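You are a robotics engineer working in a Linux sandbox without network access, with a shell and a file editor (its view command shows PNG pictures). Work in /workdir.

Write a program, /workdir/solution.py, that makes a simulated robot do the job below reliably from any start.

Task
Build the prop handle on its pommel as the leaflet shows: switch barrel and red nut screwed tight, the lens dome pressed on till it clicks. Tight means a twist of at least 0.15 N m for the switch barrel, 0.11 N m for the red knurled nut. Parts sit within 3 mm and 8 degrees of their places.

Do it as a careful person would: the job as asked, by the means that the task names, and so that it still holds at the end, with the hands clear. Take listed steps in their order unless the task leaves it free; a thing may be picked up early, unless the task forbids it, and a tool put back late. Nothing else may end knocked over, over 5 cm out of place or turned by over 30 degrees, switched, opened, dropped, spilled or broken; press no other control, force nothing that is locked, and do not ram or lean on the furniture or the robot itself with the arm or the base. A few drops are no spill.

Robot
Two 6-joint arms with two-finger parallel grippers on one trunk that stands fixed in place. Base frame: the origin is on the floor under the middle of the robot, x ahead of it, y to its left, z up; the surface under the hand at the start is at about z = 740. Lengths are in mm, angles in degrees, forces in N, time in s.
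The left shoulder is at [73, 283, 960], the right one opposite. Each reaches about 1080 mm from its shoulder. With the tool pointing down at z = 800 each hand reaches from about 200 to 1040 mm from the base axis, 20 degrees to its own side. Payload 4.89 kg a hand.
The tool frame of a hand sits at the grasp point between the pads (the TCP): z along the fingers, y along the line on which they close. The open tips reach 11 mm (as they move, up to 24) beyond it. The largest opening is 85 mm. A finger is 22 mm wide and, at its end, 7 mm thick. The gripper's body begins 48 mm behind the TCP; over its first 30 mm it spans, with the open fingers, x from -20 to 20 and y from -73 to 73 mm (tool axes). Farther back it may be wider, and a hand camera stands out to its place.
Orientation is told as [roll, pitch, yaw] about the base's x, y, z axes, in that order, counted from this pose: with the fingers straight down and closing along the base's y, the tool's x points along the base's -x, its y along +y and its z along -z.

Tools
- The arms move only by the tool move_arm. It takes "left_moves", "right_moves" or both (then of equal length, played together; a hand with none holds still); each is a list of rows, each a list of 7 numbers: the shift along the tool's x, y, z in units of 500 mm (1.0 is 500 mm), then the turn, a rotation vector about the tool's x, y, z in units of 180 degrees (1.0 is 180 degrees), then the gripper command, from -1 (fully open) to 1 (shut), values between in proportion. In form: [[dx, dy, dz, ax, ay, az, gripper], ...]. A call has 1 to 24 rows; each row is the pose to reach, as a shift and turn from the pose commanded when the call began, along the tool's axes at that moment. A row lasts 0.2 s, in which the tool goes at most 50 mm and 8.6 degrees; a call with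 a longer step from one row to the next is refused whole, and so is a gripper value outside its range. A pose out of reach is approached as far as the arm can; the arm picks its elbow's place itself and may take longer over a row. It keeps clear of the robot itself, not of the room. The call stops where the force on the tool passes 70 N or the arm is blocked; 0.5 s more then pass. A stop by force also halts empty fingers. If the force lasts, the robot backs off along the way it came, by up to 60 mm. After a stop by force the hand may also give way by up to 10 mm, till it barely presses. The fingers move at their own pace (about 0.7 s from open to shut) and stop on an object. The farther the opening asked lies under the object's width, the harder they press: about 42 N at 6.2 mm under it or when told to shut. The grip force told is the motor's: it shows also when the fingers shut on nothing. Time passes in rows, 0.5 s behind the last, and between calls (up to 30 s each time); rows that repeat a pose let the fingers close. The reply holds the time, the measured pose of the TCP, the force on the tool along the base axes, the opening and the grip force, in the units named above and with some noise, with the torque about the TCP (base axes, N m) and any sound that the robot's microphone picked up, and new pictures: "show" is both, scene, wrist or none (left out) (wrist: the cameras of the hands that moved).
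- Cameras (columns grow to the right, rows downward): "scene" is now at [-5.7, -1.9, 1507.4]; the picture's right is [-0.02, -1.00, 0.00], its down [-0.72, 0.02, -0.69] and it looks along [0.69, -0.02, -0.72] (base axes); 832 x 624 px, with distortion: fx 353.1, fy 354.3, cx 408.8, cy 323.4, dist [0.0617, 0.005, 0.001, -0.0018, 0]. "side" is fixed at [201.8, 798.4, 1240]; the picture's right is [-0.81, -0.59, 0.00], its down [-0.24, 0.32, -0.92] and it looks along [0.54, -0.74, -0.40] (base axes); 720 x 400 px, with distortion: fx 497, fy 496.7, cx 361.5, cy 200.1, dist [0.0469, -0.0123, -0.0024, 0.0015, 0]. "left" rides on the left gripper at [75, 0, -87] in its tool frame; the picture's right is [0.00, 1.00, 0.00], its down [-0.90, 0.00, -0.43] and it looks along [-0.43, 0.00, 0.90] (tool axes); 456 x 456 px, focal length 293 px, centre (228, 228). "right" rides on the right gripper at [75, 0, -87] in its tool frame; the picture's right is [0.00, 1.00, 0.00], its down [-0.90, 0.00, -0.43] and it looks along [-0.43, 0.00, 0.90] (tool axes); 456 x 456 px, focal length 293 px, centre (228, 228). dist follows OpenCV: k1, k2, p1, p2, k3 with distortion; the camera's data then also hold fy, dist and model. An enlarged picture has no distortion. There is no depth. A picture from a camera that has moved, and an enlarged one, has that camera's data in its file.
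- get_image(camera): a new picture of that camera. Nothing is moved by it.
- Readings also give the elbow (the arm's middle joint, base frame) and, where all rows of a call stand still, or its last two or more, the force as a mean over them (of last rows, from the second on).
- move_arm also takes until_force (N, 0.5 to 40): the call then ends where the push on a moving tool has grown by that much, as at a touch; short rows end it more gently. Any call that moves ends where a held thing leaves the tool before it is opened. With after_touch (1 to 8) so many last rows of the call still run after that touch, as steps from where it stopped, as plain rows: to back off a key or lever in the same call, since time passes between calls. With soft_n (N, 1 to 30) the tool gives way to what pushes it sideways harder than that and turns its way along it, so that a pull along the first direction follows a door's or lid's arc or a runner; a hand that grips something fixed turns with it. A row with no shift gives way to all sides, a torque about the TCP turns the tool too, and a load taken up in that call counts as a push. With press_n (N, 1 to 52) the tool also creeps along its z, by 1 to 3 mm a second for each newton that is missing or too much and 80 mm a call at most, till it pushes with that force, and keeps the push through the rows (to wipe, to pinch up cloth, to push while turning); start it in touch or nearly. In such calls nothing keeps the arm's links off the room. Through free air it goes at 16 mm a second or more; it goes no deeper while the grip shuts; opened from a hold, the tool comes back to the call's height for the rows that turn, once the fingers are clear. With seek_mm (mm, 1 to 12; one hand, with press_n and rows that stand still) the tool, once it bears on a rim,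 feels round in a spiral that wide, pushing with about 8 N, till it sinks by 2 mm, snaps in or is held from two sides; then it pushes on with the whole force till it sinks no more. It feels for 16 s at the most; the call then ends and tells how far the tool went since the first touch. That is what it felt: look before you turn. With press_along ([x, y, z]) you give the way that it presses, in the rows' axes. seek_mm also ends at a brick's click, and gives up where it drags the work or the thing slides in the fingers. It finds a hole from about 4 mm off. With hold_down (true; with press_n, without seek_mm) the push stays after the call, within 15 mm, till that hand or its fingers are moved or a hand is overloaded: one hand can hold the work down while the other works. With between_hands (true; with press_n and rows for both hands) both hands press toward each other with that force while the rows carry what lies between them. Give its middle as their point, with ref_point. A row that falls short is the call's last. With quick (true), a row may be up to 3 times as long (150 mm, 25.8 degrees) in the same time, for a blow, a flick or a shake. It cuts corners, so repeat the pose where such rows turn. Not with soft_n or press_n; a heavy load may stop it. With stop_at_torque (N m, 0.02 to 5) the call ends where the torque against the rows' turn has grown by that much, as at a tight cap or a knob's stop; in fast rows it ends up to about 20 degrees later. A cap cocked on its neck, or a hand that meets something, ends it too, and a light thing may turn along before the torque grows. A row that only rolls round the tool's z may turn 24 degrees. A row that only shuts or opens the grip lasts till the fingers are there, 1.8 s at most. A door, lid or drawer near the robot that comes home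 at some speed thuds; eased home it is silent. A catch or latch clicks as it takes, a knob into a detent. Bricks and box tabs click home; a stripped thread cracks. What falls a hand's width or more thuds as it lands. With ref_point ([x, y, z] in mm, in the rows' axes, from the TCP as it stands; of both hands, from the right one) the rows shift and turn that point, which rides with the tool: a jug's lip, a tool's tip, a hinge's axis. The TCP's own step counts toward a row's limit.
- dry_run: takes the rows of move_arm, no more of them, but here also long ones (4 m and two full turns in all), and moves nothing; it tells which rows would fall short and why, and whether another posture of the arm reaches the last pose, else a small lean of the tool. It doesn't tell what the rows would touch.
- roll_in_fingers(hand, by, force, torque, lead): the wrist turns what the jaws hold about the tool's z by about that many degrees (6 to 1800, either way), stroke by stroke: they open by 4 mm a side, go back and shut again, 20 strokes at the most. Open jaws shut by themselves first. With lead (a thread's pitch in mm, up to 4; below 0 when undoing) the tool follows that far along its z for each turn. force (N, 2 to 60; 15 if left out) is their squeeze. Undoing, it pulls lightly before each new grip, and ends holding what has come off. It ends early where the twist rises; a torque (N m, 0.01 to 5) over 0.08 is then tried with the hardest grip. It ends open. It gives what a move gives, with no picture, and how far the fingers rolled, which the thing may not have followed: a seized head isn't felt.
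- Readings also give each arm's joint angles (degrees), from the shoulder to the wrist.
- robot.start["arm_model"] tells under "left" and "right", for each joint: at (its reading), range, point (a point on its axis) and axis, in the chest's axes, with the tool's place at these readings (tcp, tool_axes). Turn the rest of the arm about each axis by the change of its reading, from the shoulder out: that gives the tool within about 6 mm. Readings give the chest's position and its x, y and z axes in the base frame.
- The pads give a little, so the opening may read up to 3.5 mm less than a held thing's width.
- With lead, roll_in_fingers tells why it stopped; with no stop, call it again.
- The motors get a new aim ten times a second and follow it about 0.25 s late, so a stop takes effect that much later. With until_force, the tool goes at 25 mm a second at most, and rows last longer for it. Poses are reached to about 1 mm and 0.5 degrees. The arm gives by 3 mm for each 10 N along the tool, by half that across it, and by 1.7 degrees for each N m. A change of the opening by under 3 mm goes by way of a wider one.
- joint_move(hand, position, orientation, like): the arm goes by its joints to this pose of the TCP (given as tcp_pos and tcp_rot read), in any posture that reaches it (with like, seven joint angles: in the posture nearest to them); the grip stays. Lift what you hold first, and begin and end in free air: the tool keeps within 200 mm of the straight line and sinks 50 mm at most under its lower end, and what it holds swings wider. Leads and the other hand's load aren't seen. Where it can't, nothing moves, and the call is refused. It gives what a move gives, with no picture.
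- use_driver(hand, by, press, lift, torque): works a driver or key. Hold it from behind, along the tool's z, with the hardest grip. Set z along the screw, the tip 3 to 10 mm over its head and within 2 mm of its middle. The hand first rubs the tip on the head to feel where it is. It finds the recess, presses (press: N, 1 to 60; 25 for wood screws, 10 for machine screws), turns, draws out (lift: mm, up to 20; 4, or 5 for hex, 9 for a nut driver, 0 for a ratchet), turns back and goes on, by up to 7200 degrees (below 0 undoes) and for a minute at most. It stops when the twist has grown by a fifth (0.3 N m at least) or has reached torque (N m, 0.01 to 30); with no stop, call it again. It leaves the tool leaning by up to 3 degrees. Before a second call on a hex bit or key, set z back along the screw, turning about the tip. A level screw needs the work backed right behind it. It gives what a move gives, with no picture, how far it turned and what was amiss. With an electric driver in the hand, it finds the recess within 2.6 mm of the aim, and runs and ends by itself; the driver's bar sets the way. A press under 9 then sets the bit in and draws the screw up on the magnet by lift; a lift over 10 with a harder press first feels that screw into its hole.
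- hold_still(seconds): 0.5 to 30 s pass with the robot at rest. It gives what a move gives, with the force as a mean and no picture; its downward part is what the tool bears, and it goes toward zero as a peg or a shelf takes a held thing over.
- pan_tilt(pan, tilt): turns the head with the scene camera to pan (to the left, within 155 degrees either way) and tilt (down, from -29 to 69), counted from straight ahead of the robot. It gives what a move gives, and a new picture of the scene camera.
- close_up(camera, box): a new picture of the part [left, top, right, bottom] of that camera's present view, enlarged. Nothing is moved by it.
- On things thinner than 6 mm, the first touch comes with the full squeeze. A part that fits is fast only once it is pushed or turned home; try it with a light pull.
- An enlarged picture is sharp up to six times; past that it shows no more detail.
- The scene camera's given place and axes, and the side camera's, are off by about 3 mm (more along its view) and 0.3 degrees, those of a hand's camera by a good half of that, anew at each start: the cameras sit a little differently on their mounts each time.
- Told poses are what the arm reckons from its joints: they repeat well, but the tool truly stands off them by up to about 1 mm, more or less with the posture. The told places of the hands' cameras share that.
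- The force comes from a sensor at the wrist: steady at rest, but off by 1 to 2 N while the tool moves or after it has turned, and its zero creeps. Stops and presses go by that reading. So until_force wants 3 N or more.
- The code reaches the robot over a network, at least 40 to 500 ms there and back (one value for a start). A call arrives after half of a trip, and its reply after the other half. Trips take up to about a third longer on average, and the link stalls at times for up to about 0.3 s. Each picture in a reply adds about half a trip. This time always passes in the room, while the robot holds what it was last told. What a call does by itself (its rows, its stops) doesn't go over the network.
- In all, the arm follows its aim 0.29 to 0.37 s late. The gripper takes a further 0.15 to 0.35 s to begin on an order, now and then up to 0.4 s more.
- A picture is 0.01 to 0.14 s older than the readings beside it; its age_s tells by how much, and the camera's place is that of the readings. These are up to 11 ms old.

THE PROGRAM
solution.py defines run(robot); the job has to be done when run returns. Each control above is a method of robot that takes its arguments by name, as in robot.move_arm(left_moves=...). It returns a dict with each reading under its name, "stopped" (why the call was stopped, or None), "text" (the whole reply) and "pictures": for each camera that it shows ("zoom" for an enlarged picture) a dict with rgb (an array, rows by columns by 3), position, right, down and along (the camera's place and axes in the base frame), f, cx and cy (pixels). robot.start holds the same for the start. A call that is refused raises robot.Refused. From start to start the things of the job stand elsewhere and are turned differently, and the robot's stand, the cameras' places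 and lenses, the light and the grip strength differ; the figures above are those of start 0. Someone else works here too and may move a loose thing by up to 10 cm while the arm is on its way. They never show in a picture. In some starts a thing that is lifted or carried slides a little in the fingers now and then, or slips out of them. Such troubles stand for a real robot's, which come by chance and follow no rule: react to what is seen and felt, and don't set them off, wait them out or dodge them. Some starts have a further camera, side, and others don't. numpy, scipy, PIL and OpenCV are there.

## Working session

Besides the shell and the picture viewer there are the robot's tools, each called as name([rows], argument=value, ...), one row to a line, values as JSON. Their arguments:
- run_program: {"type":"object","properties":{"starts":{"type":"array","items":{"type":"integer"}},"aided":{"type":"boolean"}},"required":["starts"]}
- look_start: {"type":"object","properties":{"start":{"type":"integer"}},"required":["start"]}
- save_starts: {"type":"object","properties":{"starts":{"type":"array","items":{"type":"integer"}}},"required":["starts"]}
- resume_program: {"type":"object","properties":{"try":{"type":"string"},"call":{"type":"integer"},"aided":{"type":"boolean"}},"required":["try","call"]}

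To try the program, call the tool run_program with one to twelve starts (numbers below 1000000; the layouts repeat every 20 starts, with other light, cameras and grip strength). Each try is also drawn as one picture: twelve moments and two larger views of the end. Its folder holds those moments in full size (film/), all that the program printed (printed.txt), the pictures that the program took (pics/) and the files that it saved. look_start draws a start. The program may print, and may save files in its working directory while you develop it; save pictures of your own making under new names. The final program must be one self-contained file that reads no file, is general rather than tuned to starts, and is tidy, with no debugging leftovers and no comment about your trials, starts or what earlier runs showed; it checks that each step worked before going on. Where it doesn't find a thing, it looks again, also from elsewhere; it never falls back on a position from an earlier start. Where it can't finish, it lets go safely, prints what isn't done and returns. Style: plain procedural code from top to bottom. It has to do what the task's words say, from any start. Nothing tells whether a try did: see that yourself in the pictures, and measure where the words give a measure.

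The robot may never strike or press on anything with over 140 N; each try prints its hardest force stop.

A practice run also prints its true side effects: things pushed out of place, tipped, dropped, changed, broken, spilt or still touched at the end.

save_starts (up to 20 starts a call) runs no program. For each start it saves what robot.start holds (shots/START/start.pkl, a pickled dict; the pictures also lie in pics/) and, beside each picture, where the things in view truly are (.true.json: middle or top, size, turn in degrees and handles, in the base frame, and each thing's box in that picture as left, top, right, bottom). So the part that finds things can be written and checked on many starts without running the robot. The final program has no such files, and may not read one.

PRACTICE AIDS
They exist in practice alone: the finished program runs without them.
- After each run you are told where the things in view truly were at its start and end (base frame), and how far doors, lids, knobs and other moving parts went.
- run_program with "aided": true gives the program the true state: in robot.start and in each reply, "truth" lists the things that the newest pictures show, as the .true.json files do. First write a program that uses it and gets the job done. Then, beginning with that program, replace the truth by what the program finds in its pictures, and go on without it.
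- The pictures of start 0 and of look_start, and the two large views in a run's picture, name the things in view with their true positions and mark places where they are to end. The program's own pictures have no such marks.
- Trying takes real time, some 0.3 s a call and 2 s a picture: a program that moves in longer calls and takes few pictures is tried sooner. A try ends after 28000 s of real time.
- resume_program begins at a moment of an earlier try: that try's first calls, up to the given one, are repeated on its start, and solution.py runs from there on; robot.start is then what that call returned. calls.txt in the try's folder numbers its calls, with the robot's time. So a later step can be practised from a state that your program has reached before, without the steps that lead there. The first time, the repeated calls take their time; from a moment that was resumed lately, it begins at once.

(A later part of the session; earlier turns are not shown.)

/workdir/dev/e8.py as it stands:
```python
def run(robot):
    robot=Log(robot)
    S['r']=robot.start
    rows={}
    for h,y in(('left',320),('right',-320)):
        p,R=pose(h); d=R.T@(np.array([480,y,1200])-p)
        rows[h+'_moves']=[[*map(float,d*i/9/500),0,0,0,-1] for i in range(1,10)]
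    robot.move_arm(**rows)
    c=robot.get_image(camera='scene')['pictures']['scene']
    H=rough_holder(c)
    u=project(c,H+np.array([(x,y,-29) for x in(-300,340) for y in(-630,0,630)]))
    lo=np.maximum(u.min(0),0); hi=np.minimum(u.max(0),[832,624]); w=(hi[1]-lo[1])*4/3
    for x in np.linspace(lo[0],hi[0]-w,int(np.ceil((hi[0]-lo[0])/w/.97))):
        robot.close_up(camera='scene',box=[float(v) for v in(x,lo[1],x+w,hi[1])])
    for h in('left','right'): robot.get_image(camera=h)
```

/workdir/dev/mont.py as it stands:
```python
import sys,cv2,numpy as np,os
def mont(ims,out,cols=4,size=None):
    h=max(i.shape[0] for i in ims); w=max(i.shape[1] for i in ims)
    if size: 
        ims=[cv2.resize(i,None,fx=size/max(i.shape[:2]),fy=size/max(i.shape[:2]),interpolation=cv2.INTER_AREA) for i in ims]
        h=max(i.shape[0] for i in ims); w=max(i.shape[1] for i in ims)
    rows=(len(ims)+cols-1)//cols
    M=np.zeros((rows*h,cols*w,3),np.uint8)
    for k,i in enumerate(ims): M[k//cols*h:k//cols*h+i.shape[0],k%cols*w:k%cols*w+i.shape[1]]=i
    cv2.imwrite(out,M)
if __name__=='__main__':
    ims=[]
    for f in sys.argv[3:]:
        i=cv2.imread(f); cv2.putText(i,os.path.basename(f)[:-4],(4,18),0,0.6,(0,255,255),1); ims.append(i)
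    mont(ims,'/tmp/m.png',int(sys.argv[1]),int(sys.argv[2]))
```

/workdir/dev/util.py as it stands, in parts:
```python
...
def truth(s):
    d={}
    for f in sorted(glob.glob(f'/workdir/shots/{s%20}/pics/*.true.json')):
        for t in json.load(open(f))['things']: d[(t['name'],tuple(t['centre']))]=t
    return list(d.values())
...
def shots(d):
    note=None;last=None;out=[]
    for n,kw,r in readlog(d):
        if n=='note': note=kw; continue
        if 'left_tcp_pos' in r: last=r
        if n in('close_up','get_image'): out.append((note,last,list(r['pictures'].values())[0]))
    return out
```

run_program(starts=[0,2,4,6,7,8,9,12,17,19], aided=true)

```text
start 0: the program ran to its end; ended at 4 s after 7 calls; force stops 0; side effects: none; picture: runs/010_start0/film.png
truly, at the start (base frame, mm): belt collar middle [596.0, 353.0, 752.0], turned 157.0 degrees; leather grip ring middle [753.0, 337.0, 760.0], turned -173.0 degrees; brass spacer middle [737.0, 406.0, 744.0], turned -115.0 degrees; leather grip ring middle [650.0, 279.0, 760.0], turned -19.0 degrees; brass spacer middle [581.0, -76.0, 744.0], turned 135.0 degrees; leather grip ring middle [858.0, 320.0, 760.0], turned -61.0 degrees; brass spacer middle [742.0, 158.0, 755.0], turned -19.0 degrees; leather grip ring middle [574.0, 110.0, 749.0], turned 132.0 degrees; blue guard middle [1041.0, -242.0, 744.0], turned 141.0 degrees; green light ring middle [892.0, -94.0, 754.0], turned -80.0 degrees; finned neck middle [707.0, -21.0, 758.0], turned 75.0 degrees; white ring middle [706.0, -124.0, 755.0], turned -89.0 degrees; flared emitter middle [823.0, -274.0, 760.0], turned -107.0 degrees; switch barrel middle [642.0, -217.0, 806.0], turned 34.0 degrees; red knurled nut middle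 [639.0, -332.0, 757.0], turned 45.0 degrees; green lens dome middle [849.0, -155.0, 759.0], turned -7.0 degrees
truly, at the end (base frame, mm): belt collar middle [596.0, 353.0, 752.0], turned 157.0 degrees; leather grip ring middle [753.0, 337.0, 760.0], turned -173.0 degrees; brass spacer middle [737.0, 406.0, 744.0], turned -115.0 degrees; leather grip ring middle [650.0, 279.0, 760.0], turned -19.0 degrees; brass spacer middle [581.0, -76.0, 744.0], turned 135.0 degrees; leather grip ring middle [858.0, 320.0, 760.0], turned -61.0 degrees; brass spacer middle [742.0, 158.0, 755.0], turned -19.0 degrees; leather grip ring middle [574.0, 110.0, 749.0], turned 132.0 degrees; blue guard middle [1041.0, -242.0, 744.0], turned 141.0 degrees; green light ring middle [892.0, -94.0, 754.0], turned -80.0 degrees; finned neck middle [707.0, -21.0, 758.0], turned 75.0 degrees; white ring middle [706.0, -124.0, 755.0], turned -89.0 degrees; flared emitter middle [823.0, -274.0, 760.0], turned -107.0 degrees; switch barrel middle [642.0, -217.0, 806.0], turned 34.0 degrees; red knurled nut middle [639.0, -332.0, 757.0], turned 45.0 degrees; green lens dome middle [849.0, -155.0, 759.0], turned -7.0 degrees

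start 2: the program ran to its end; ended at 5 s after 6 calls; force stops 0; side effects: none; picture: runs/010_start2/film.png
truly, at the start (base frame, mm): belt collar middle [571.0, 354.0, 745.0], turned 16.0 degrees; leather grip ring middle [776.0, -130.0, 760.0], turned 103.0 degrees; brass spacer middle [634.0, 220.0, 755.0], turned 144.0 degrees; leather grip ring middle [552.0, 97.0, 760.0], turned -39.0 degrees; brass spacer middle [469.0, -89.0, 744.0], turned -90.0 degrees; leather grip ring middle [754.0, 169.0, 760.0], turned 106.0 degrees; brass spacer middle [763.0, 16.0, 755.0], turned 11.0 degrees; leather grip ring middle [647.0, 109.0, 760.0], turned 69.0 degrees; blue guard middle [591.0, -92.0, 755.0], turned -140.0 degrees; green light ring middle [481.0, -299.0, 744.0], turned -72.0 degrees; finned neck middle [579.0, -431.0, 747.0], turned -62.0 degrees; white ring middle [690.0, -115.0, 755.0], turned -65.0 degrees; flared emitter middle [654.0, -365.0, 760.0], turned -165.0 degrees; switch barrel middle [761.0, -210.0, 806.0], turned -79.0 degrees; red knurled nut middle [657.0, -194.0, 757.0], turned -142.0 degrees; green lens dome middle [724.0, -424.0, 753.0], turned -69.0 degrees
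truly, at the end (base frame, mm): belt collar middle [571.0, 354.0, 745.0], turned 16.0 degrees; leather grip ring middle [776.0, -130.0, 760.0], turned 103.0 degrees; brass spacer middle [634.0, 220.0, 755.0], turned 144.0 degrees; leather grip ring middle [552.0, 97.0, 760.0], turned -39.0 degrees; brass spacer middle [469.0, -89.0, 744.0], turned -90.0 degrees; leather grip ring middle [754.0, 169.0, 760.0], turned 106.0 degrees; brass spacer middle [763.0, 16.0, 755.0], turned 11.0 degrees; leather grip ring middle [647.0, 109.0, 760.0], turned 69.0 degrees; blue guard middle [591.0, -92.0, 755.0], turned -140.0 degrees; green light ring middle [481.0, -299.0, 744.0], turned -72.0 degrees; finned neck middle [579.0, -431.0, 747.0], turned -62.0 degrees; white ring middle [690.0, -115.0, 755.0], turned -65.0 degrees; flared emitter middle [654.0, -365.0, 760.0], turned -165.0 degrees; switch barrel middle [761.0, -210.0, 806.0], turned -79.0 degrees; red knurled nut middle [657.0, -194.0, 757.0], turned -142.0 degrees; green lens dome middle [724.0, -424.0, 753.0], turned -69.0 degrees

start 4: the program ran to its end; ended at 4 s after 7 calls; force stops 0; side effects: none; picture: runs/010_start4/film.png
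truly, at the start (base frame, mm): belt collar middle [508.0, 223.0, 756.0], turned 141.0 degrees; leather grip ring middle [575.0, 217.0, 760.0], turned 35.0 degrees; brass spacer middle [517.0, -199.0, 755.0], turned 79.0 degrees; leather grip ring middle [805.0, 84.0, 749.0], turned -29.0 degrees; brass spacer middle [660.0, -240.0, 755.0], turned 18.0 degrees; leather grip ring middle [498.0, -20.0, 756.0], turned 120.0 degrees; brass spacer middle [492.0, -95.0, 749.0], turned 77.0 degrees; leather grip ring middle [728.0, 255.0, 760.0], turned -17.0 degrees; blue guard middle [628.0, -400.0, 755.0], turned 160.0 degrees; green light ring middle [736.0, -152.0, 755.0], turned -97.0 degrees; finned neck middle [717.0, -276.0, 758.0], turned -158.0 degrees; white ring middle [677.0, -169.0, 755.0], turned 116.0 degrees; flared emitter middle [706.0, -379.0, 760.0], turned -153.0 degrees; switch barrel middle [859.0, -258.0, 772.0], turned 115.0 degrees; red knurled nut middle [752.0, -521.0, 746.0], turned 103.0 degrees; green lens dome middle [593.0, -149.0, 759.0], turned -142.0 degrees
truly, at the end (base frame, mm): belt collar middle [508.0, 223.0, 756.0], turned 141.0 degrees; leather grip ring middle [575.0, 217.0, 760.0], turned 35.0 degrees; brass spacer middle [517.0, -199.0, 755.0], turned 79.0 degrees; leather grip ring middle [805.0, 84.0, 749.0], turned -29.0 degrees; brass spacer middle [660.0, -240.0, 755.0], turned 18.0 degrees; leather grip ring middle [498.0, -20.0, 756.0], turned 120.0 degrees; brass spacer middle [492.0, -95.0, 749.0], turned 77.0 degrees; leather grip ring middle [728.0, 255.0, 760.0], turned -17.0 degrees; blue guard middle [628.0, -400.0, 755.0], turned 160.0 degrees; green light ring middle [736.0, -152.0, 755.0], turned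 -97.0 degrees; finned neck middle [717.0, -276.0, 758.0], turned -158.0 degrees; white ring middle [677.0, -169.0, 755.0], turned 116.0 degrees; flared emitter middle [706.0, -379.0, 760.0], turned -153.0 degrees; switch barrel middle [859.0, -258.0, 772.0], turned 115.0 degrees; red knurled nut middle [752.0, -521.0, 746.0], turned 103.0 degrees; green lens dome middle [593.0, -149.0, 759.0], turned -142.0 degrees

start 6: the program ran to its end; ended at 4 s after 7 calls; force stops 0; side effects: none; picture: runs/010_start6/film.png
truly, at the start (base frame, mm): belt collar middle [480.0, 401.0, 756.0], turned -168.0 degrees; leather grip ring middle [624.0, 221.0, 760.0], turned 28.0 degrees; brass spacer middle [721.0, 257.0, 755.0], turned -135.0 degrees; leather grip ring middle [578.0, 157.0, 760.0], turned 103.0 degrees; brass spacer middle [750.0, 1.0, 750.0], turned -107.0 degrees; leather grip ring middle [702.0, 320.0, 760.0], turned 47.0 degrees; brass spacer middle [484.0, 176.0, 755.0], turned -112.0 degrees; leather grip ring middle [646.0, 448.0, 749.0], turned -109.0 degrees; blue guard middle [739.0, -315.0, 753.0], turned -117.0 degrees; green light ring middle [749.0, -77.0, 751.0], turned -106.0 degrees; finned neck middle [449.0, 66.0, 754.0], turned -140.0 degrees; white ring middle [542.0, -311.0, 755.0], turned 76.0 degrees; flared emitter middle [730.0, 120.0, 760.0], turned 32.0 degrees; switch barrel middle [499.0, -12.0, 806.0], turned 40.0 degrees; red knurled nut middle [489.0, -309.0, 757.0], turned -147.0 degrees; green lens dome middle [462.0, 123.0, 759.0], turned -30.0 degrees
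truly, at the end (base frame, mm): belt collar middle [480.0, 401.0, 756.0], turned -168.0 degrees; leather grip ring middle [624.0, 221.0, 760.0], turned 28.0 degrees; brass spacer middle [721.0, 257.0, 755.0], turned -135.0 degrees; leather grip ring middle [578.0, 157.0, 760.0], turned 103.0 degrees; brass spacer middle [750.0, 1.0, 750.0], turned -107.0 degrees; leather grip ring middle [702.0, 320.0, 760.0], turned 47.0 degrees; brass spacer middle [484.0, 176.0, 755.0], turned -112.0 degrees; leather grip ring middle [646.0, 448.0, 749.0], turned -109.0 degrees; blue guard middle [739.0, -315.0, 753.0], turned -117.0 degrees; green light ring middle [749.0, -77.0, 751.0], turned -106.0 degrees; finned neck middle [449.0, 66.0, 754.0], turned -140.0 degrees; white ring middle [542.0, -311.0, 755.0], turned 76.0 degrees; flared emitter middle [730.0, 120.0, 760.0], turned 32.0 degrees; switch barrel middle [499.0, -12.0, 806.0], turned 40.0 degrees; red knurled nut middle [489.0, -309.0, 757.0], turned -147.0 degrees; green lens dome middle [462.0, 123.0, 759.0], turned -30.0 degrees

start 7: the program ran to its end; ended at 4 s after 7 calls; force stops 0; side effects: none; picture: runs/010_start7/film.png
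truly, at the start (base frame, mm): belt collar middle [557.0, 271.0, 756.0], turned -137.0 degrees; leather grip ring middle [739.0, 353.0, 760.0], turned 88.0 degrees; brass spacer middle [536.0, 17.0, 744.0], turned 161.0 degrees; leather grip ring middle [631.0, 108.0, 760.0], turned -149.0 degrees; brass spacer middle [566.0, 132.0, 755.0], turned 132.0 degrees; leather grip ring middle [654.0, 258.0, 760.0], turned -168.0 degrees; brass spacer middle [586.0, 407.0, 755.0], turned 159.0 degrees; leather grip ring middle [704.0, 427.0, 749.0], turned -177.0 degrees; blue guard middle [592.0, -115.0, 755.0], turned 78.0 degrees; green light ring middle [555.0, -284.0, 754.0], turned -166.0 degrees; finned neck middle [819.0, -276.0, 758.0], turned 57.0 degrees; white ring middle [632.0, -353.0, 744.0], turned 150.0 degrees; flared emitter middle [848.0, 81.0, 755.0], turned 65.0 degrees; switch barrel middle [611.0, 43.0, 806.0], turned -137.0 degrees; red knurled nut middle [680.0, -120.0, 757.0], turned 115.0 degrees; green lens dome middle [862.0, -74.0, 748.0], turned 171.0 degrees
truly, at the end (base frame, mm): belt collar middle [557.0, 271.0, 756.0], turned -137.0 degrees; leather grip ring middle [739.0, 353.0, 760.0], turned 88.0 degrees; brass spacer middle [536.0, 17.0, 744.0], turned 161.0 degrees; leather grip ring middle [631.0, 108.0, 760.0], turned -149.0 degrees; brass spacer middle [566.0, 132.0, 755.0], turned 132.0 degrees; leather grip ring middle [654.0, 258.0, 760.0], turned -168.0 degrees; brass spacer middle [586.0, 407.0, 755.0], turned 159.0 degrees; leather grip ring middle [704.0, 427.0, 749.0], turned -177.0 degrees; blue guard middle [592.0, -115.0, 755.0], turned 78.0 degrees; green light ring middle [555.0, -284.0, 754.0], turned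 -166.0 degrees; finned neck middle [819.0, -276.0, 758.0], turned 57.0 degrees; white ring middle [632.0, -353.0, 744.0], turned 150.0 degrees; flared emitter middle [848.0, 81.0, 755.0], turned 65.0 degrees; switch barrel middle [611.0, 43.0, 806.0], turned -137.0 degrees; red knurled nut middle [680.0, -120.0, 757.0], turned 115.0 degrees; green lens dome middle [862.0, -74.0, 748.0], turned 171.0 degrees

start 8: the program ran to its end; ended at 5 s after 7 calls; force stops 0; side effects: none; picture: runs/010_start8/film.png
truly, at the start (base frame, mm): belt collar middle [920.0, 298.0, 745.0], turned -148.0 degrees; leather grip ring middle [813.0, 173.0, 760.0], turned -4.0 degrees; brass spacer middle [841.0, -30.0, 754.0], turned 63.0 degrees; leather grip ring middle [539.0, 250.0, 749.0], turned 132.0 degrees; brass spacer middle [669.0, 415.0, 744.0], turned -116.0 degrees; leather grip ring middle [656.0, 309.0, 760.0], turned -166.0 degrees; brass spacer middle [663.0, 95.0, 755.0], turned 134.0 degrees; leather grip ring middle [755.0, -77.0, 760.0], turned -80.0 degrees; blue guard middle [538.0, -138.0, 750.0], turned 39.0 degrees; green light ring middle [610.0, -165.0, 755.0], turned 154.0 degrees; finned neck middle [713.0, -259.0, 758.0], turned 101.0 degrees; white ring middle [670.0, -339.0, 755.0], turned -9.0 degrees; flared emitter middle [786.0, -287.0, 760.0], turned -78.0 degrees; switch barrel middle [899.0, 34.0, 782.0], turned 70.0 degrees; red knurled nut middle [678.0, -17.0, 757.0], turned -104.0 degrees; green lens dome middle [614.0, -269.0, 759.0], turned -155.0 degrees
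truly, at the end (base frame, mm): belt collar middle [920.0, 298.0, 745.0], turned -148.0 degrees; leather grip ring middle [813.0, 173.0, 760.0], turned -4.0 degrees; brass spacer middle [841.0, -30.0, 754.0], turned 63.0 degrees; leather grip ring middle [539.0, 250.0, 749.0], turned 132.0 degrees; brass spacer middle [669.0, 415.0, 744.0], turned -116.0 degrees; leather grip ring middle [656.0, 309.0, 760.0], turned -166.0 degrees; brass spacer middle [663.0, 95.0, 755.0], turned 134.0 degrees; leather grip ring middle [755.0, -77.0, 760.0], turned -80.0 degrees; blue guard middle [538.0, -138.0, 750.0], turned 39.0 degrees; green light ring middle [610.0, -165.0, 755.0], turned 154.0 degrees; finned neck middle [713.0, -259.0, 758.0], turned 101.0 degrees; white ring middle [670.0, -339.0, 755.0], turned -9.0 degrees; flared emitter middle [786.0, -287.0, 760.0], turned -78.0 degrees; switch barrel middle [899.0, 34.0, 782.0], turned 70.0 degrees; red knurled nut middle [678.0, -17.0, 757.0], turned -104.0 degrees; green lens dome middle [614.0, -269.0, 759.0], turned -155.0 degrees

start 9: the program ran to its end; ended at 4 s after 7 calls; force stops 0; side effects: none; picture: runs/010_start9/film.png
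truly, at the start (base frame, mm): belt collar middle [751.0, 236.0, 751.0], turned 95.0 degrees; leather grip ring middle [691.0, -293.0, 760.0], turned -49.0 degrees; brass spacer middle [719.0, 125.0, 755.0], turned 6.0 degrees; leather grip ring middle [687.0, -33.0, 760.0], turned 52.0 degrees; brass spacer middle [521.0, -164.0, 755.0], turned 65.0 degrees; leather grip ring middle [477.0, 287.0, 749.0], turned -150.0 degrees; brass spacer middle [688.0, 187.0, 755.0], turned 61.0 degrees; leather grip ring middle [662.0, 104.0, 760.0], turned -134.0 degrees; blue guard middle [547.0, -377.0, 755.0], turned 68.0 degrees; green light ring middle [655.0, -178.0, 755.0], turned 18.0 degrees; finned neck middle [582.0, -204.0, 758.0], turned -46.0 degrees; white ring middle [759.0, -158.0, 744.0], turned 129.0 degrees; flared emitter middle [575.0, -19.0, 760.0], turned -127.0 degrees; switch barrel middle [706.0, -428.0, 806.0], turned 165.0 degrees; red knurled nut middle [409.0, -219.0, 746.0], turned -44.0 degrees; green lens dome middle [732.0, -219.0, 759.0], turned -58.0 degrees
truly, at the end (base frame, mm): belt collar middle [751.0, 236.0, 751.0], turned 95.0 degrees; leather grip ring middle [691.0, -293.0, 760.0], turned -49.0 degrees; brass spacer middle [719.0, 125.0, 755.0], turned 6.0 degrees; leather grip ring middle [687.0, -33.0, 760.0], turned 52.0 degrees; brass spacer middle [521.0, -164.0, 755.0], turned 65.0 degrees; leather grip ring middle [477.0, 287.0, 749.0], turned -150.0 degrees; brass spacer middle [688.0, 187.0, 755.0], turned 61.0 degrees; leather grip ring middle [662.0, 104.0, 760.0], turned -134.0 degrees; blue guard middle [547.0, -377.0, 755.0], turned 68.0 degrees; green light ring middle [655.0, -178.0, 755.0], turned 18.0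 degrees; finned neck middle [582.0, -204.0, 758.0], turned -46.0 degrees; white ring middle [759.0, -158.0, 744.0], turned 129.0 degrees; flared emitter middle [575.0, -19.0, 760.0], turned -127.0 degrees; switch barrel middle [706.0, -428.0, 806.0], turned 165.0 degrees; red knurled nut middle [409.0, -219.0, 746.0], turned -44.0 degrees; green lens dome middle [732.0, -219.0, 759.0], turned -58.0 degrees

start 12: the program ran to its end; ended at 6 s after 7 calls; force stops 0; side effects: none; picture: runs/010_start12/film.png
truly, at the start (base frame, mm): belt collar middle [543.0, 227.0, 751.0], turned -162.0 degrees; leather grip ring middle [676.0, 404.0, 760.0], turned 167.0 degrees; brass spacer middle [730.0, 414.0, 752.0], turned 98.0 degrees; leather grip ring middle [708.0, -22.0, 760.0], turned 79.0 degrees; brass spacer middle [865.0, 217.0, 744.0], turned -8.0 degrees; leather grip ring middle [784.0, 203.0, 760.0], turned -8.0 degrees; brass spacer middle [831.0, 100.0, 755.0], turned 28.0 degrees; leather grip ring middle [668.0, -75.0, 760.0], turned 80.0 degrees; blue guard middle [852.0, -81.0, 751.0], turned 178.0 degrees; green light ring middle [772.0, -346.0, 744.0], turned -6.0 degrees; finned neck middle [642.0, -304.0, 758.0], turned -94.0 degrees; white ring middle [687.0, -153.0, 755.0], turned -167.0 degrees; flared emitter middle [769.0, -62.0, 760.0], turned 177.0 degrees; switch barrel middle [559.0, -263.0, 806.0], turned -179.0 degrees; red knurled nut middle [861.0, -245.0, 746.0], turned -6.0 degrees; green lens dome middle [566.0, -111.0, 759.0], turned -50.0 degrees
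truly, at the end (base frame, mm): belt collar middle [543.0, 227.0, 751.0], turned -162.0 degrees; leather grip ring middle [676.0, 404.0, 760.0], turned 167.0 degrees; brass spacer middle [730.0, 414.0, 752.0], turned 98.0 degrees; leather grip ring middle [708.0, -22.0, 760.0], turned 79.0 degrees; brass spacer middle [865.0, 217.0, 744.0], turned -8.0 degrees; leather grip ring middle [784.0, 203.0, 760.0], turned -8.0 degrees; brass spacer middle [831.0, 100.0, 755.0], turned 28.0 degrees; leather grip ring middle [668.0, -75.0, 760.0], turned 80.0 degrees; blue guard middle [852.0, -81.0, 751.0], turned 178.0 degrees; green light ring middle [772.0, -346.0, 744.0], turned -6.0 degrees; finned neck middle [642.0, -304.0, 758.0], turned -94.0 degrees; white ring middle [687.0, -153.0, 755.0], turned -167.0 degrees; flared emitter middle [769.0, -62.0, 760.0], turned 177.0 degrees; switch barrel middle [559.0, -263.0, 806.0], turned -179.0 degrees; red knurled nut middle [861.0, -245.0, 746.0], turned -6.0 degrees; green lens dome middle [566.0, -111.0, 759.0], turned -50.0 degrees

start 17: the program ran to its end; ended at 3 s after 7 calls; force stops 0; side effects: none; picture: runs/010_start17/film.png
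truly, at the start (base frame, mm): belt collar middle [651.0, 259.0, 756.0], turned -17.0 degrees; leather grip ring middle [772.0, 330.0, 760.0], turned -104.0 degrees; brass spacer middle [816.0, 258.0, 755.0], turned 92.0 degrees; leather grip ring middle [702.0, 191.0, 760.0], turned 72.0 degrees; brass spacer middle [688.0, 395.0, 755.0], turned 118.0 degrees; leather grip ring middle [850.0, 318.0, 755.0], turned 102.0 degrees; brass spacer middle [555.0, 319.0, 754.0], turned -85.0 degrees; leather grip ring middle [614.0, 418.0, 756.0], turned 9.0 degrees; blue guard middle [651.0, -326.0, 751.0], turned -9.0 degrees; green light ring middle [552.0, 5.0, 753.0], turned 17.0 degrees; finned neck middle [717.0, 128.0, 758.0], turned 78.0 degrees; white ring middle [726.0, -44.0, 755.0], turned 72.0 degrees; flared emitter middle [824.0, 29.0, 760.0], turned 43.0 degrees; switch barrel middle [523.0, -111.0, 795.0], turned -14.0 degrees; red knurled nut middle [912.0, -239.0, 746.0], turned -133.0 degrees; green lens dome middle [562.0, -192.0, 759.0], turned -81.0 degrees
truly, at the end (base frame, mm): belt collar middle [651.0, 259.0, 756.0], turned -17.0 degrees; leather grip ring middle [772.0, 330.0, 760.0], turned -104.0 degrees; brass spacer middle [816.0, 258.0, 755.0], turned 92.0 degrees; leather grip ring middle [702.0, 191.0, 760.0], turned 72.0 degrees; brass spacer middle [688.0, 395.0, 755.0], turned 118.0 degrees; leather grip ring middle [850.0, 318.0, 755.0], turned 102.0 degrees; brass spacer middle [555.0, 319.0, 754.0], turned -85.0 degrees; leather grip ring middle [614.0, 418.0, 756.0], turned 9.0 degrees; blue guard middle [651.0, -326.0, 751.0], turned -9.0 degrees; green light ring middle [552.0, 5.0, 753.0], turned 17.0 degrees; finned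 neck middle [717.0, 128.0, 758.0], turned 78.0 degrees; white ring middle [726.0, -44.0, 755.0], turned 72.0 degrees; flared emitter middle [824.0, 29.0, 760.0], turned 43.0 degrees; switch barrel middle [523.0, -111.0, 795.0], turned -14.0 degrees; red knurled nut middle [912.0, -239.0, 746.0], turned -133.0 degrees; green lens dome middle [562.0, -192.0, 759.0], turned -81.0 degrees

start 19: the program ran to its end; ended at 3 s after 7 calls; force stops 0; side effects: none; picture: runs/010_start19/film.png
truly, at the start (base frame, mm): belt collar middle [789.0, 244.0, 756.0], turned 55.0 degrees; leather grip ring middle [492.0, 329.0, 754.0], turned 123.0 degrees; brass spacer middle [504.0, -20.0, 753.0], turned 73.0 degrees; leather grip ring middle [578.0, 26.0, 760.0], turned -90.0 degrees; brass spacer middle [780.0, 355.0, 755.0], turned -177.0 degrees; leather grip ring middle [716.0, 440.0, 749.0], turned 119.0 degrees; brass spacer middle [678.0, 134.0, 755.0], turned -117.0 degrees; leather grip ring middle [606.0, 368.0, 760.0], turned -110.0 degrees; blue guard middle [604.0, 115.0, 755.0], turned -142.0 degrees; green light ring middle [640.0, -110.0, 755.0], turned -131.0 degrees; finned neck middle [502.0, -167.0, 756.0], turned -61.0 degrees; white ring middle [610.0, -325.0, 750.0], turned 31.0 degrees; flared emitter middle [740.0, -278.0, 760.0], turned -38.0 degrees; switch barrel middle [436.0, -264.0, 757.0], turned -91.0 degrees; red knurled nut middle [784.0, -29.0, 757.0], turned 93.0 degrees; green lens dome middle [693.0, -11.0, 759.0], turned -39.0 degrees
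truly, at the end (base frame, mm): belt collar middle [789.0, 244.0, 756.0], turned 55.0 degrees; leather grip ring middle [492.0, 329.0, 754.0], turned 123.0 degrees; brass spacer middle [504.0, -20.0, 753.0], turned 73.0 degrees; leather grip ring middle [578.0, 26.0, 760.0], turned -90.0 degrees; brass spacer middle [780.0, 355.0, 755.0], turned -177.0 degrees; leather grip ring middle [716.0, 440.0, 749.0], turned 119.0 degrees; brass spacer middle [678.0, 134.0, 755.0], turned -117.0 degrees; leather grip ring middle [606.0, 368.0, 760.0], turned -110.0 degrees; blue guard middle [604.0, 115.0, 755.0], turned -142.0 degrees; green light ring middle [640.0, -110.0, 755.0], turned -131.0 degrees; finned neck middle [502.0, -167.0, 756.0], turned -61.0 degrees; white ring middle [610.0, -325.0, 750.0], turned 31.0 degrees; flared emitter middle [740.0, -278.0, 760.0], turned -38.0 degrees; switch barrel middle [436.0, -264.0, 757.0], turned -91.0 degrees; red knurled nut middle [784.0, -29.0, 757.0], turned 93.0 degrees; green lens dome middle [693.0, -11.0, 759.0], turned -39.0 degrees
```

```bash
cd /workdir
cat > dev/t1.py <<'E'
import sys; sys.path.insert(0,'/workdir/dev')
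from util import *
def stitch(tiles):
    f=np.mean([t['f'] for t in tiles])
    lo=np.min([(-t['cx']/t['f'],-t['cy']/t['f']) for t in tiles],0)*f
    hi=np.max([((t['rgb'].shape[1]-t['cx'])/t['f'],(t['rgb'].shape[0]-t['cy'])/t['f']) for t in tiles],0)*f
    w,h=(hi-lo).astype(int); rgb=np.zeros((h,w,3),np.uint8)
    for t in tiles:
        k=f/t['f']
        cv2.warpAffine(t['rgb'],np.array([[k,0,-lo[0]-.5-k*(t['cx']-.5)],[0,k,-lo[1]-.5-k*(t['cy']-.5)]]),(w,h),rgb,cv2.INTER_LINEAR,cv2.BORDER_TRANSPARENT)
    return dict(tiles[0],rgb=rgb,f=f,cx=-lo[0],cy=-lo[1])
if __name__=='__main__':
    ims=[]
    for s in (6,8,17):
        t=[c for _,_,c in shots(f'010_start{s}')][1:-2]
        print([(round(c['f']),round(c['cx']),round(c['cy'])) for c in t])
        ims.append(stitch(t)['rgb'][:,:,::-1])
    mont(ims,'/tmp/m.png',1,1900)
E
python3 dev/t1.py
```

```text
[(1095, 886, 219), (1088, 425, 220), (1094, -39, 219)]
[(1307, 1040, 60), (1286, 437, 63), (1305, -171, 60)]
[(1213, 861, 309), (1206, 388, 309), (1213, -86, 309)]
```

View /tmp/m.png

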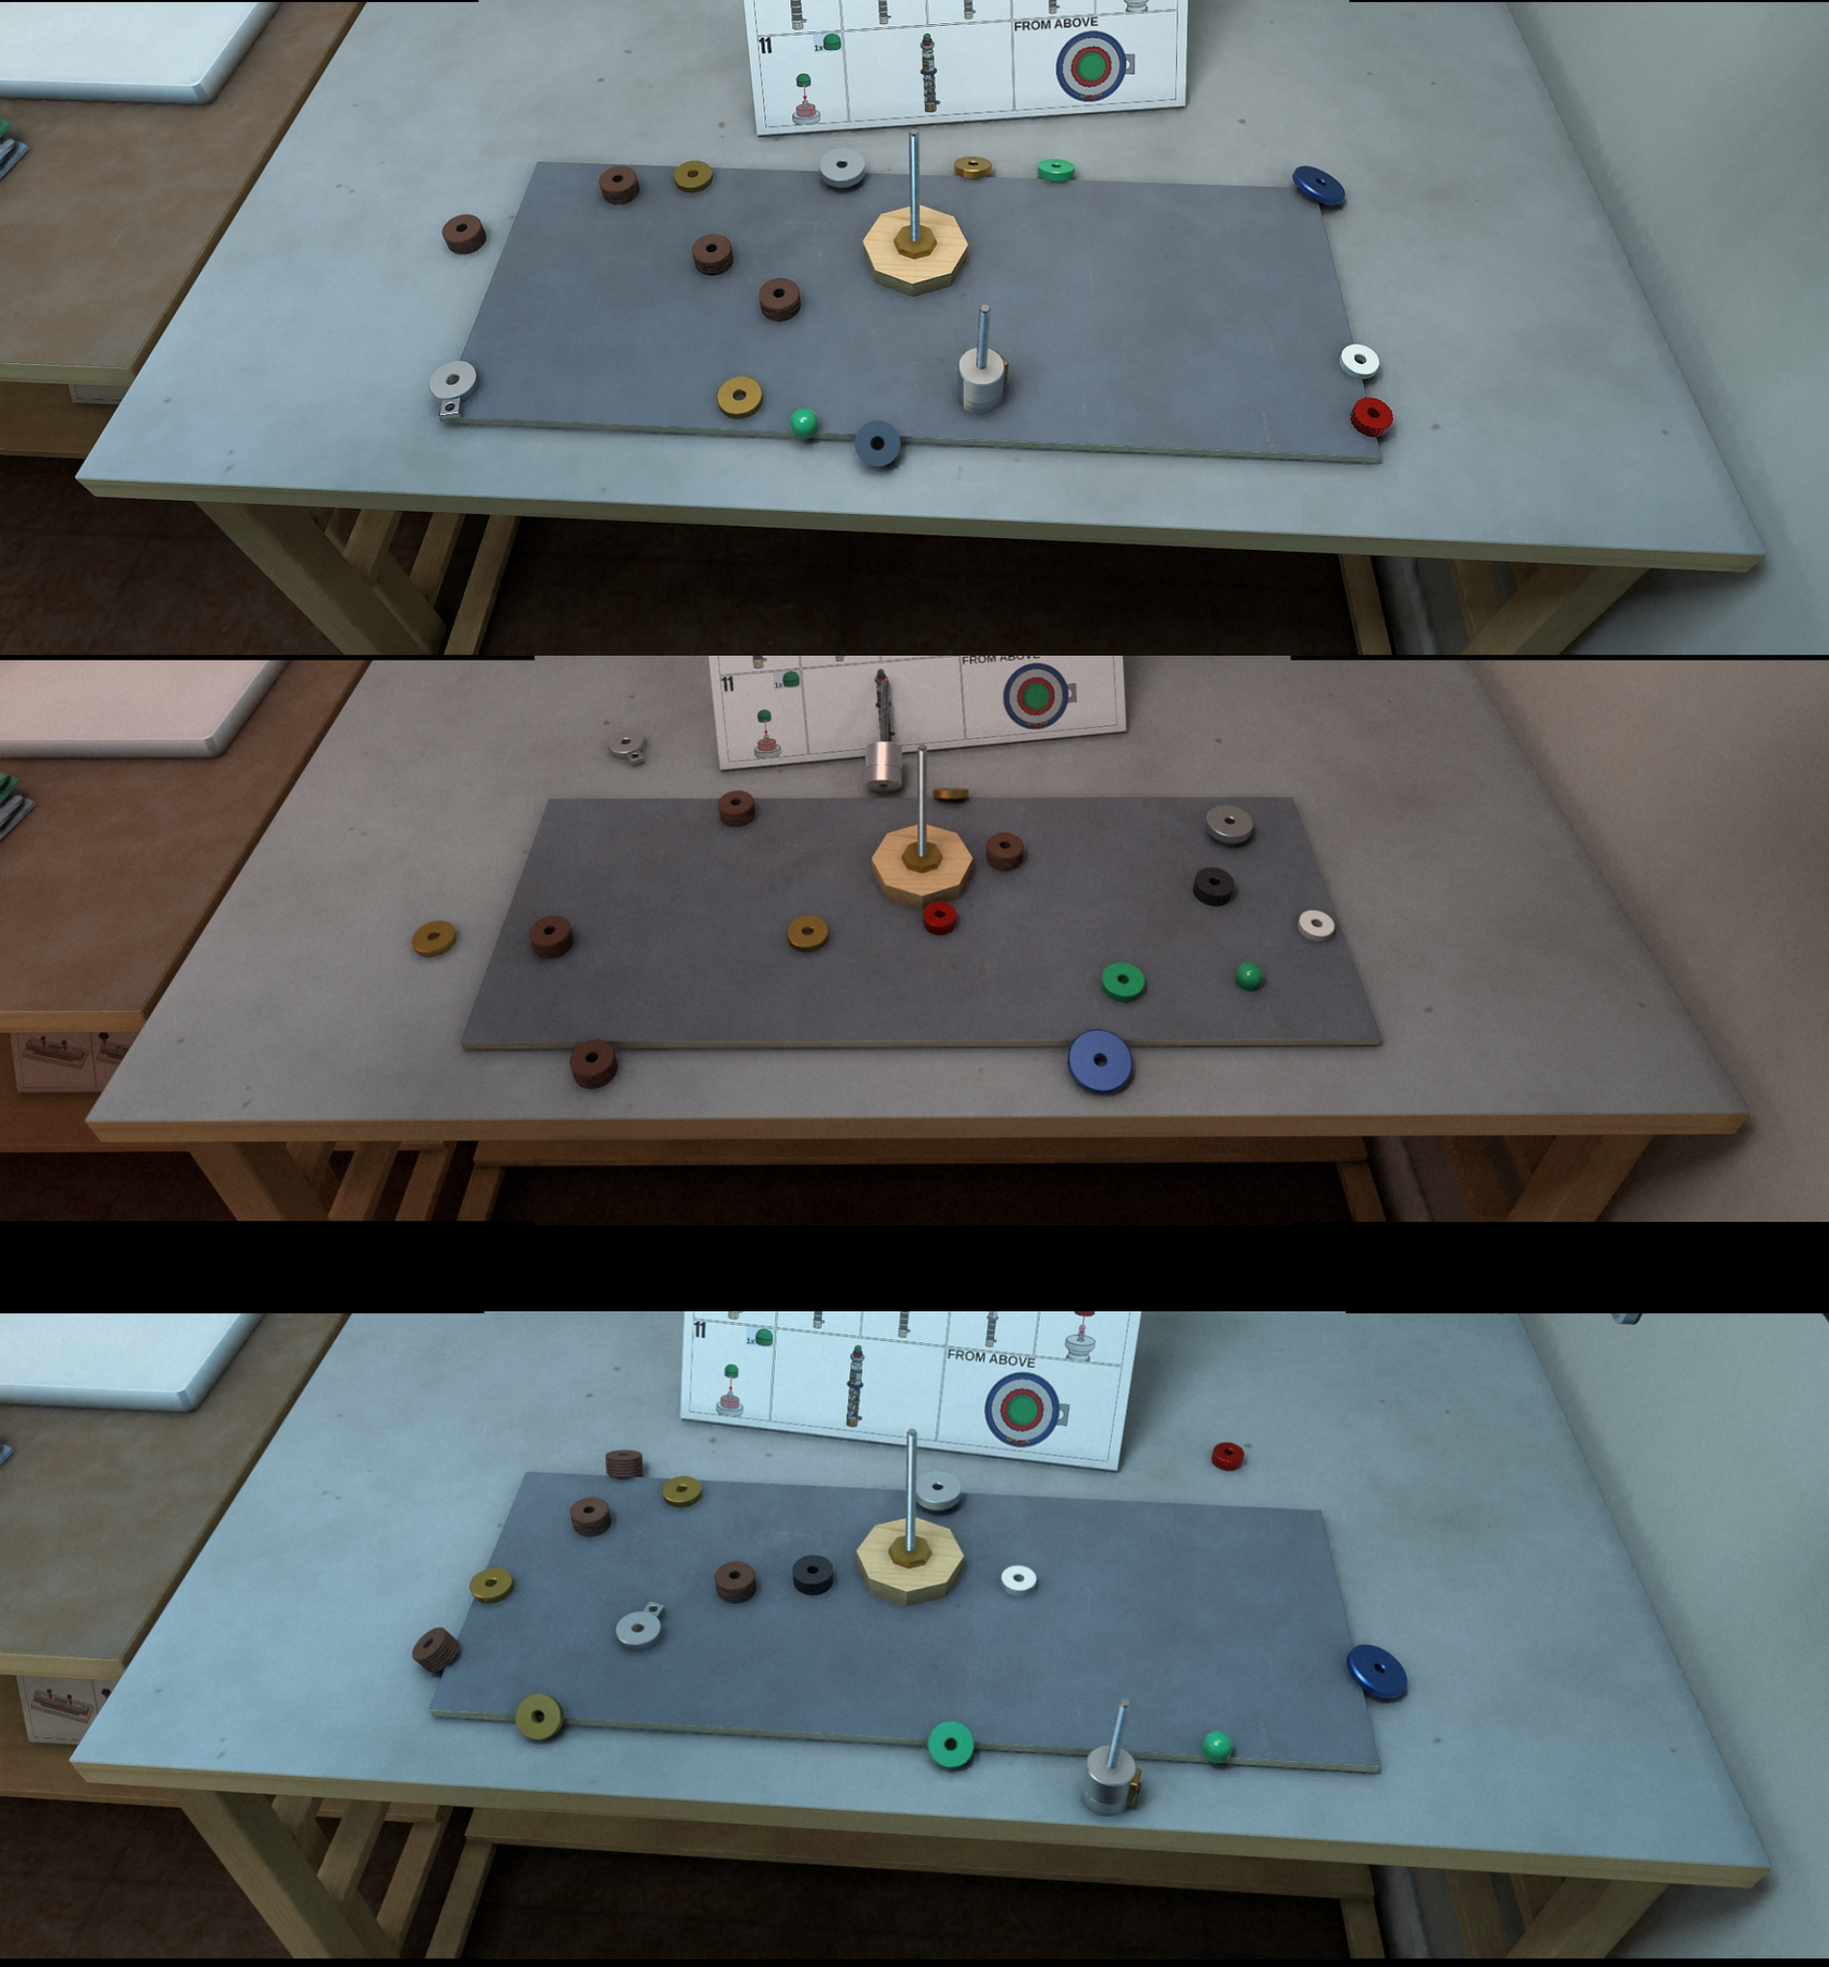

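```bash
cd /workdir && cat > dev/t2.py <<'E'
import sys; sys.path.insert(0,'/workdir/dev')
from util import *
ims=[]
for s in (1,10,13):
    for note,last,c in shots(f'005_start{s}'):
        if note and note[0]=='part' and ('barrel' in note[2]['name'] or ('emitter' in note[2]['name'] and note[2]['tilt']>5)):
            print(s,note[1],note[2]); ims.append((255*(c['rgb'][:,:,::-1]/255.)**.7).astype(np.uint8))
mont(ims,'/tmp/m.png',4)
for s in (0,4,8,19): print([t for t in truth(s) if 'barrel' in t['name']])
print([t for t in truth(0) if t['name'][:5] in('red k','green','flare')])
E
python3 dev/t2.py
```

```text
10 right {'name': 'flared emitter', 'centre': [581.0, -371.0, 755.0], 'size': [42.0, 42.0, 18.0], 'yaw': -108.0, 'tilt': 38, 'foot_top_z': [733.0, 778.0]}
10 right {'name': 'flared emitter', 'centre': [581.0, -371.0, 755.0], 'size': [42.0, 42.0, 18.0], 'yaw': -108.0, 'tilt': 38, 'foot_top_z': [733.0, 778.0]}
10 right {'name': 'switch barrel', 'centre': [600.0, -48.0, 806.0], 'size': [36.0, 39.0, 111.0], 'yaw': 135.0, 'tilt': 0, 'foot_top_z': [751.0, 862.0]}
10 right {'name': 'switch barrel', 'centre': [600.0, -48.0, 806.0], 'size': [36.0, 39.0, 111.0], 'yaw': 135.0, 'tilt': 0, 'foot_top_z': [751.0, 862.0]}
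13 right {'name': 'switch barrel', 'centre': [761.0, -210.0, 806.0], 'size': [36.0, 39.0, 111.0], 'yaw': 158.0, 'tilt': 0, 'foot_top_z': [751.0, 862.0]}
13 right {'name': 'switch barrel', 'centre': [761.0, -210.0, 806.0], 'size': [36.0, 39.0, 111.0], 'yaw': 158.0, 'tilt': 0, 'foot_top_z': [751.0, 862.0]}
[{'name': 'switch barrel', 'centre': [642.0, -217.0, 806.0], 'size': [36.0, 39.0, 111.0], 'yaw': 34.0, 'tilt': 0, 'foot_top_z': [751.0, 862.0], 'box': [454, 162, 471, 210]}]
[{'name': 'switch barrel', 'centre': [859.0, -258.0, 772.0], 'size': [36.0, 39.0, 111.0], 'yaw': 115.0, 'tilt': 73, 'foot_top_z': [731.0, 813.0], 'box': [375, 164, 409, 195]}]
[{'name': 'switch barrel', 'centre': [899.0, 34.0, 782.0], 'size': [36.0, 39.0, 111.0], 'yaw': 70.0, 'tilt': 59, 'foot_top_z': [731.0, 834.0], 'box': [264, 175, 301, 219]}]
[{'name': 'switch barrel', 'centre': [436.0, -264.0, 757.0], 'size': [36.0, 39.0, 111.0], 'yaw': -91.0, 'tilt': 90, 'foot_top_z': [736.0, 778.0], 'box': [505, 190, 561, 212]}]
[{'name': 'green light ring', 'centre': [892.0, -94.0, 754.0], 'size': [34.0, 34.0, 9.0], 'yaw': -80.0, 'tilt': 37, 'foot_top_z': [738.0, 770.0], 'box': [340, 193, 353, 203]}, {'name': 'flared emitter', 'centre': [823.0, -274.0, 760.0], 'size': [42.0, 42.0, 18.0], 'yaw': -107.0, 'tilt': 0, 'foot_top_z': [751.0, 769.0], 'box': [401, 174, 417, 185]}, {'name': 'red knurled nut', 'centre': [639.0, -332.0, 757.0], 'size': [29.0, 29.0, 12.0], 'yaw': 45.0, 'tilt': 0, 'foot_top_z': [751.0, 763.0], 'box': [477, 185, 489, 194]}, {'name': 'green lens dome', 'centre': [849.0, -155.0, 759.0], 'size': [21.0, 21.0, 17.0], 'yaw': -7.0, 'tilt': 0, 'foot_top_z': [751.0, 768.0], 'box': [371, 188, 379, 197]}]
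```

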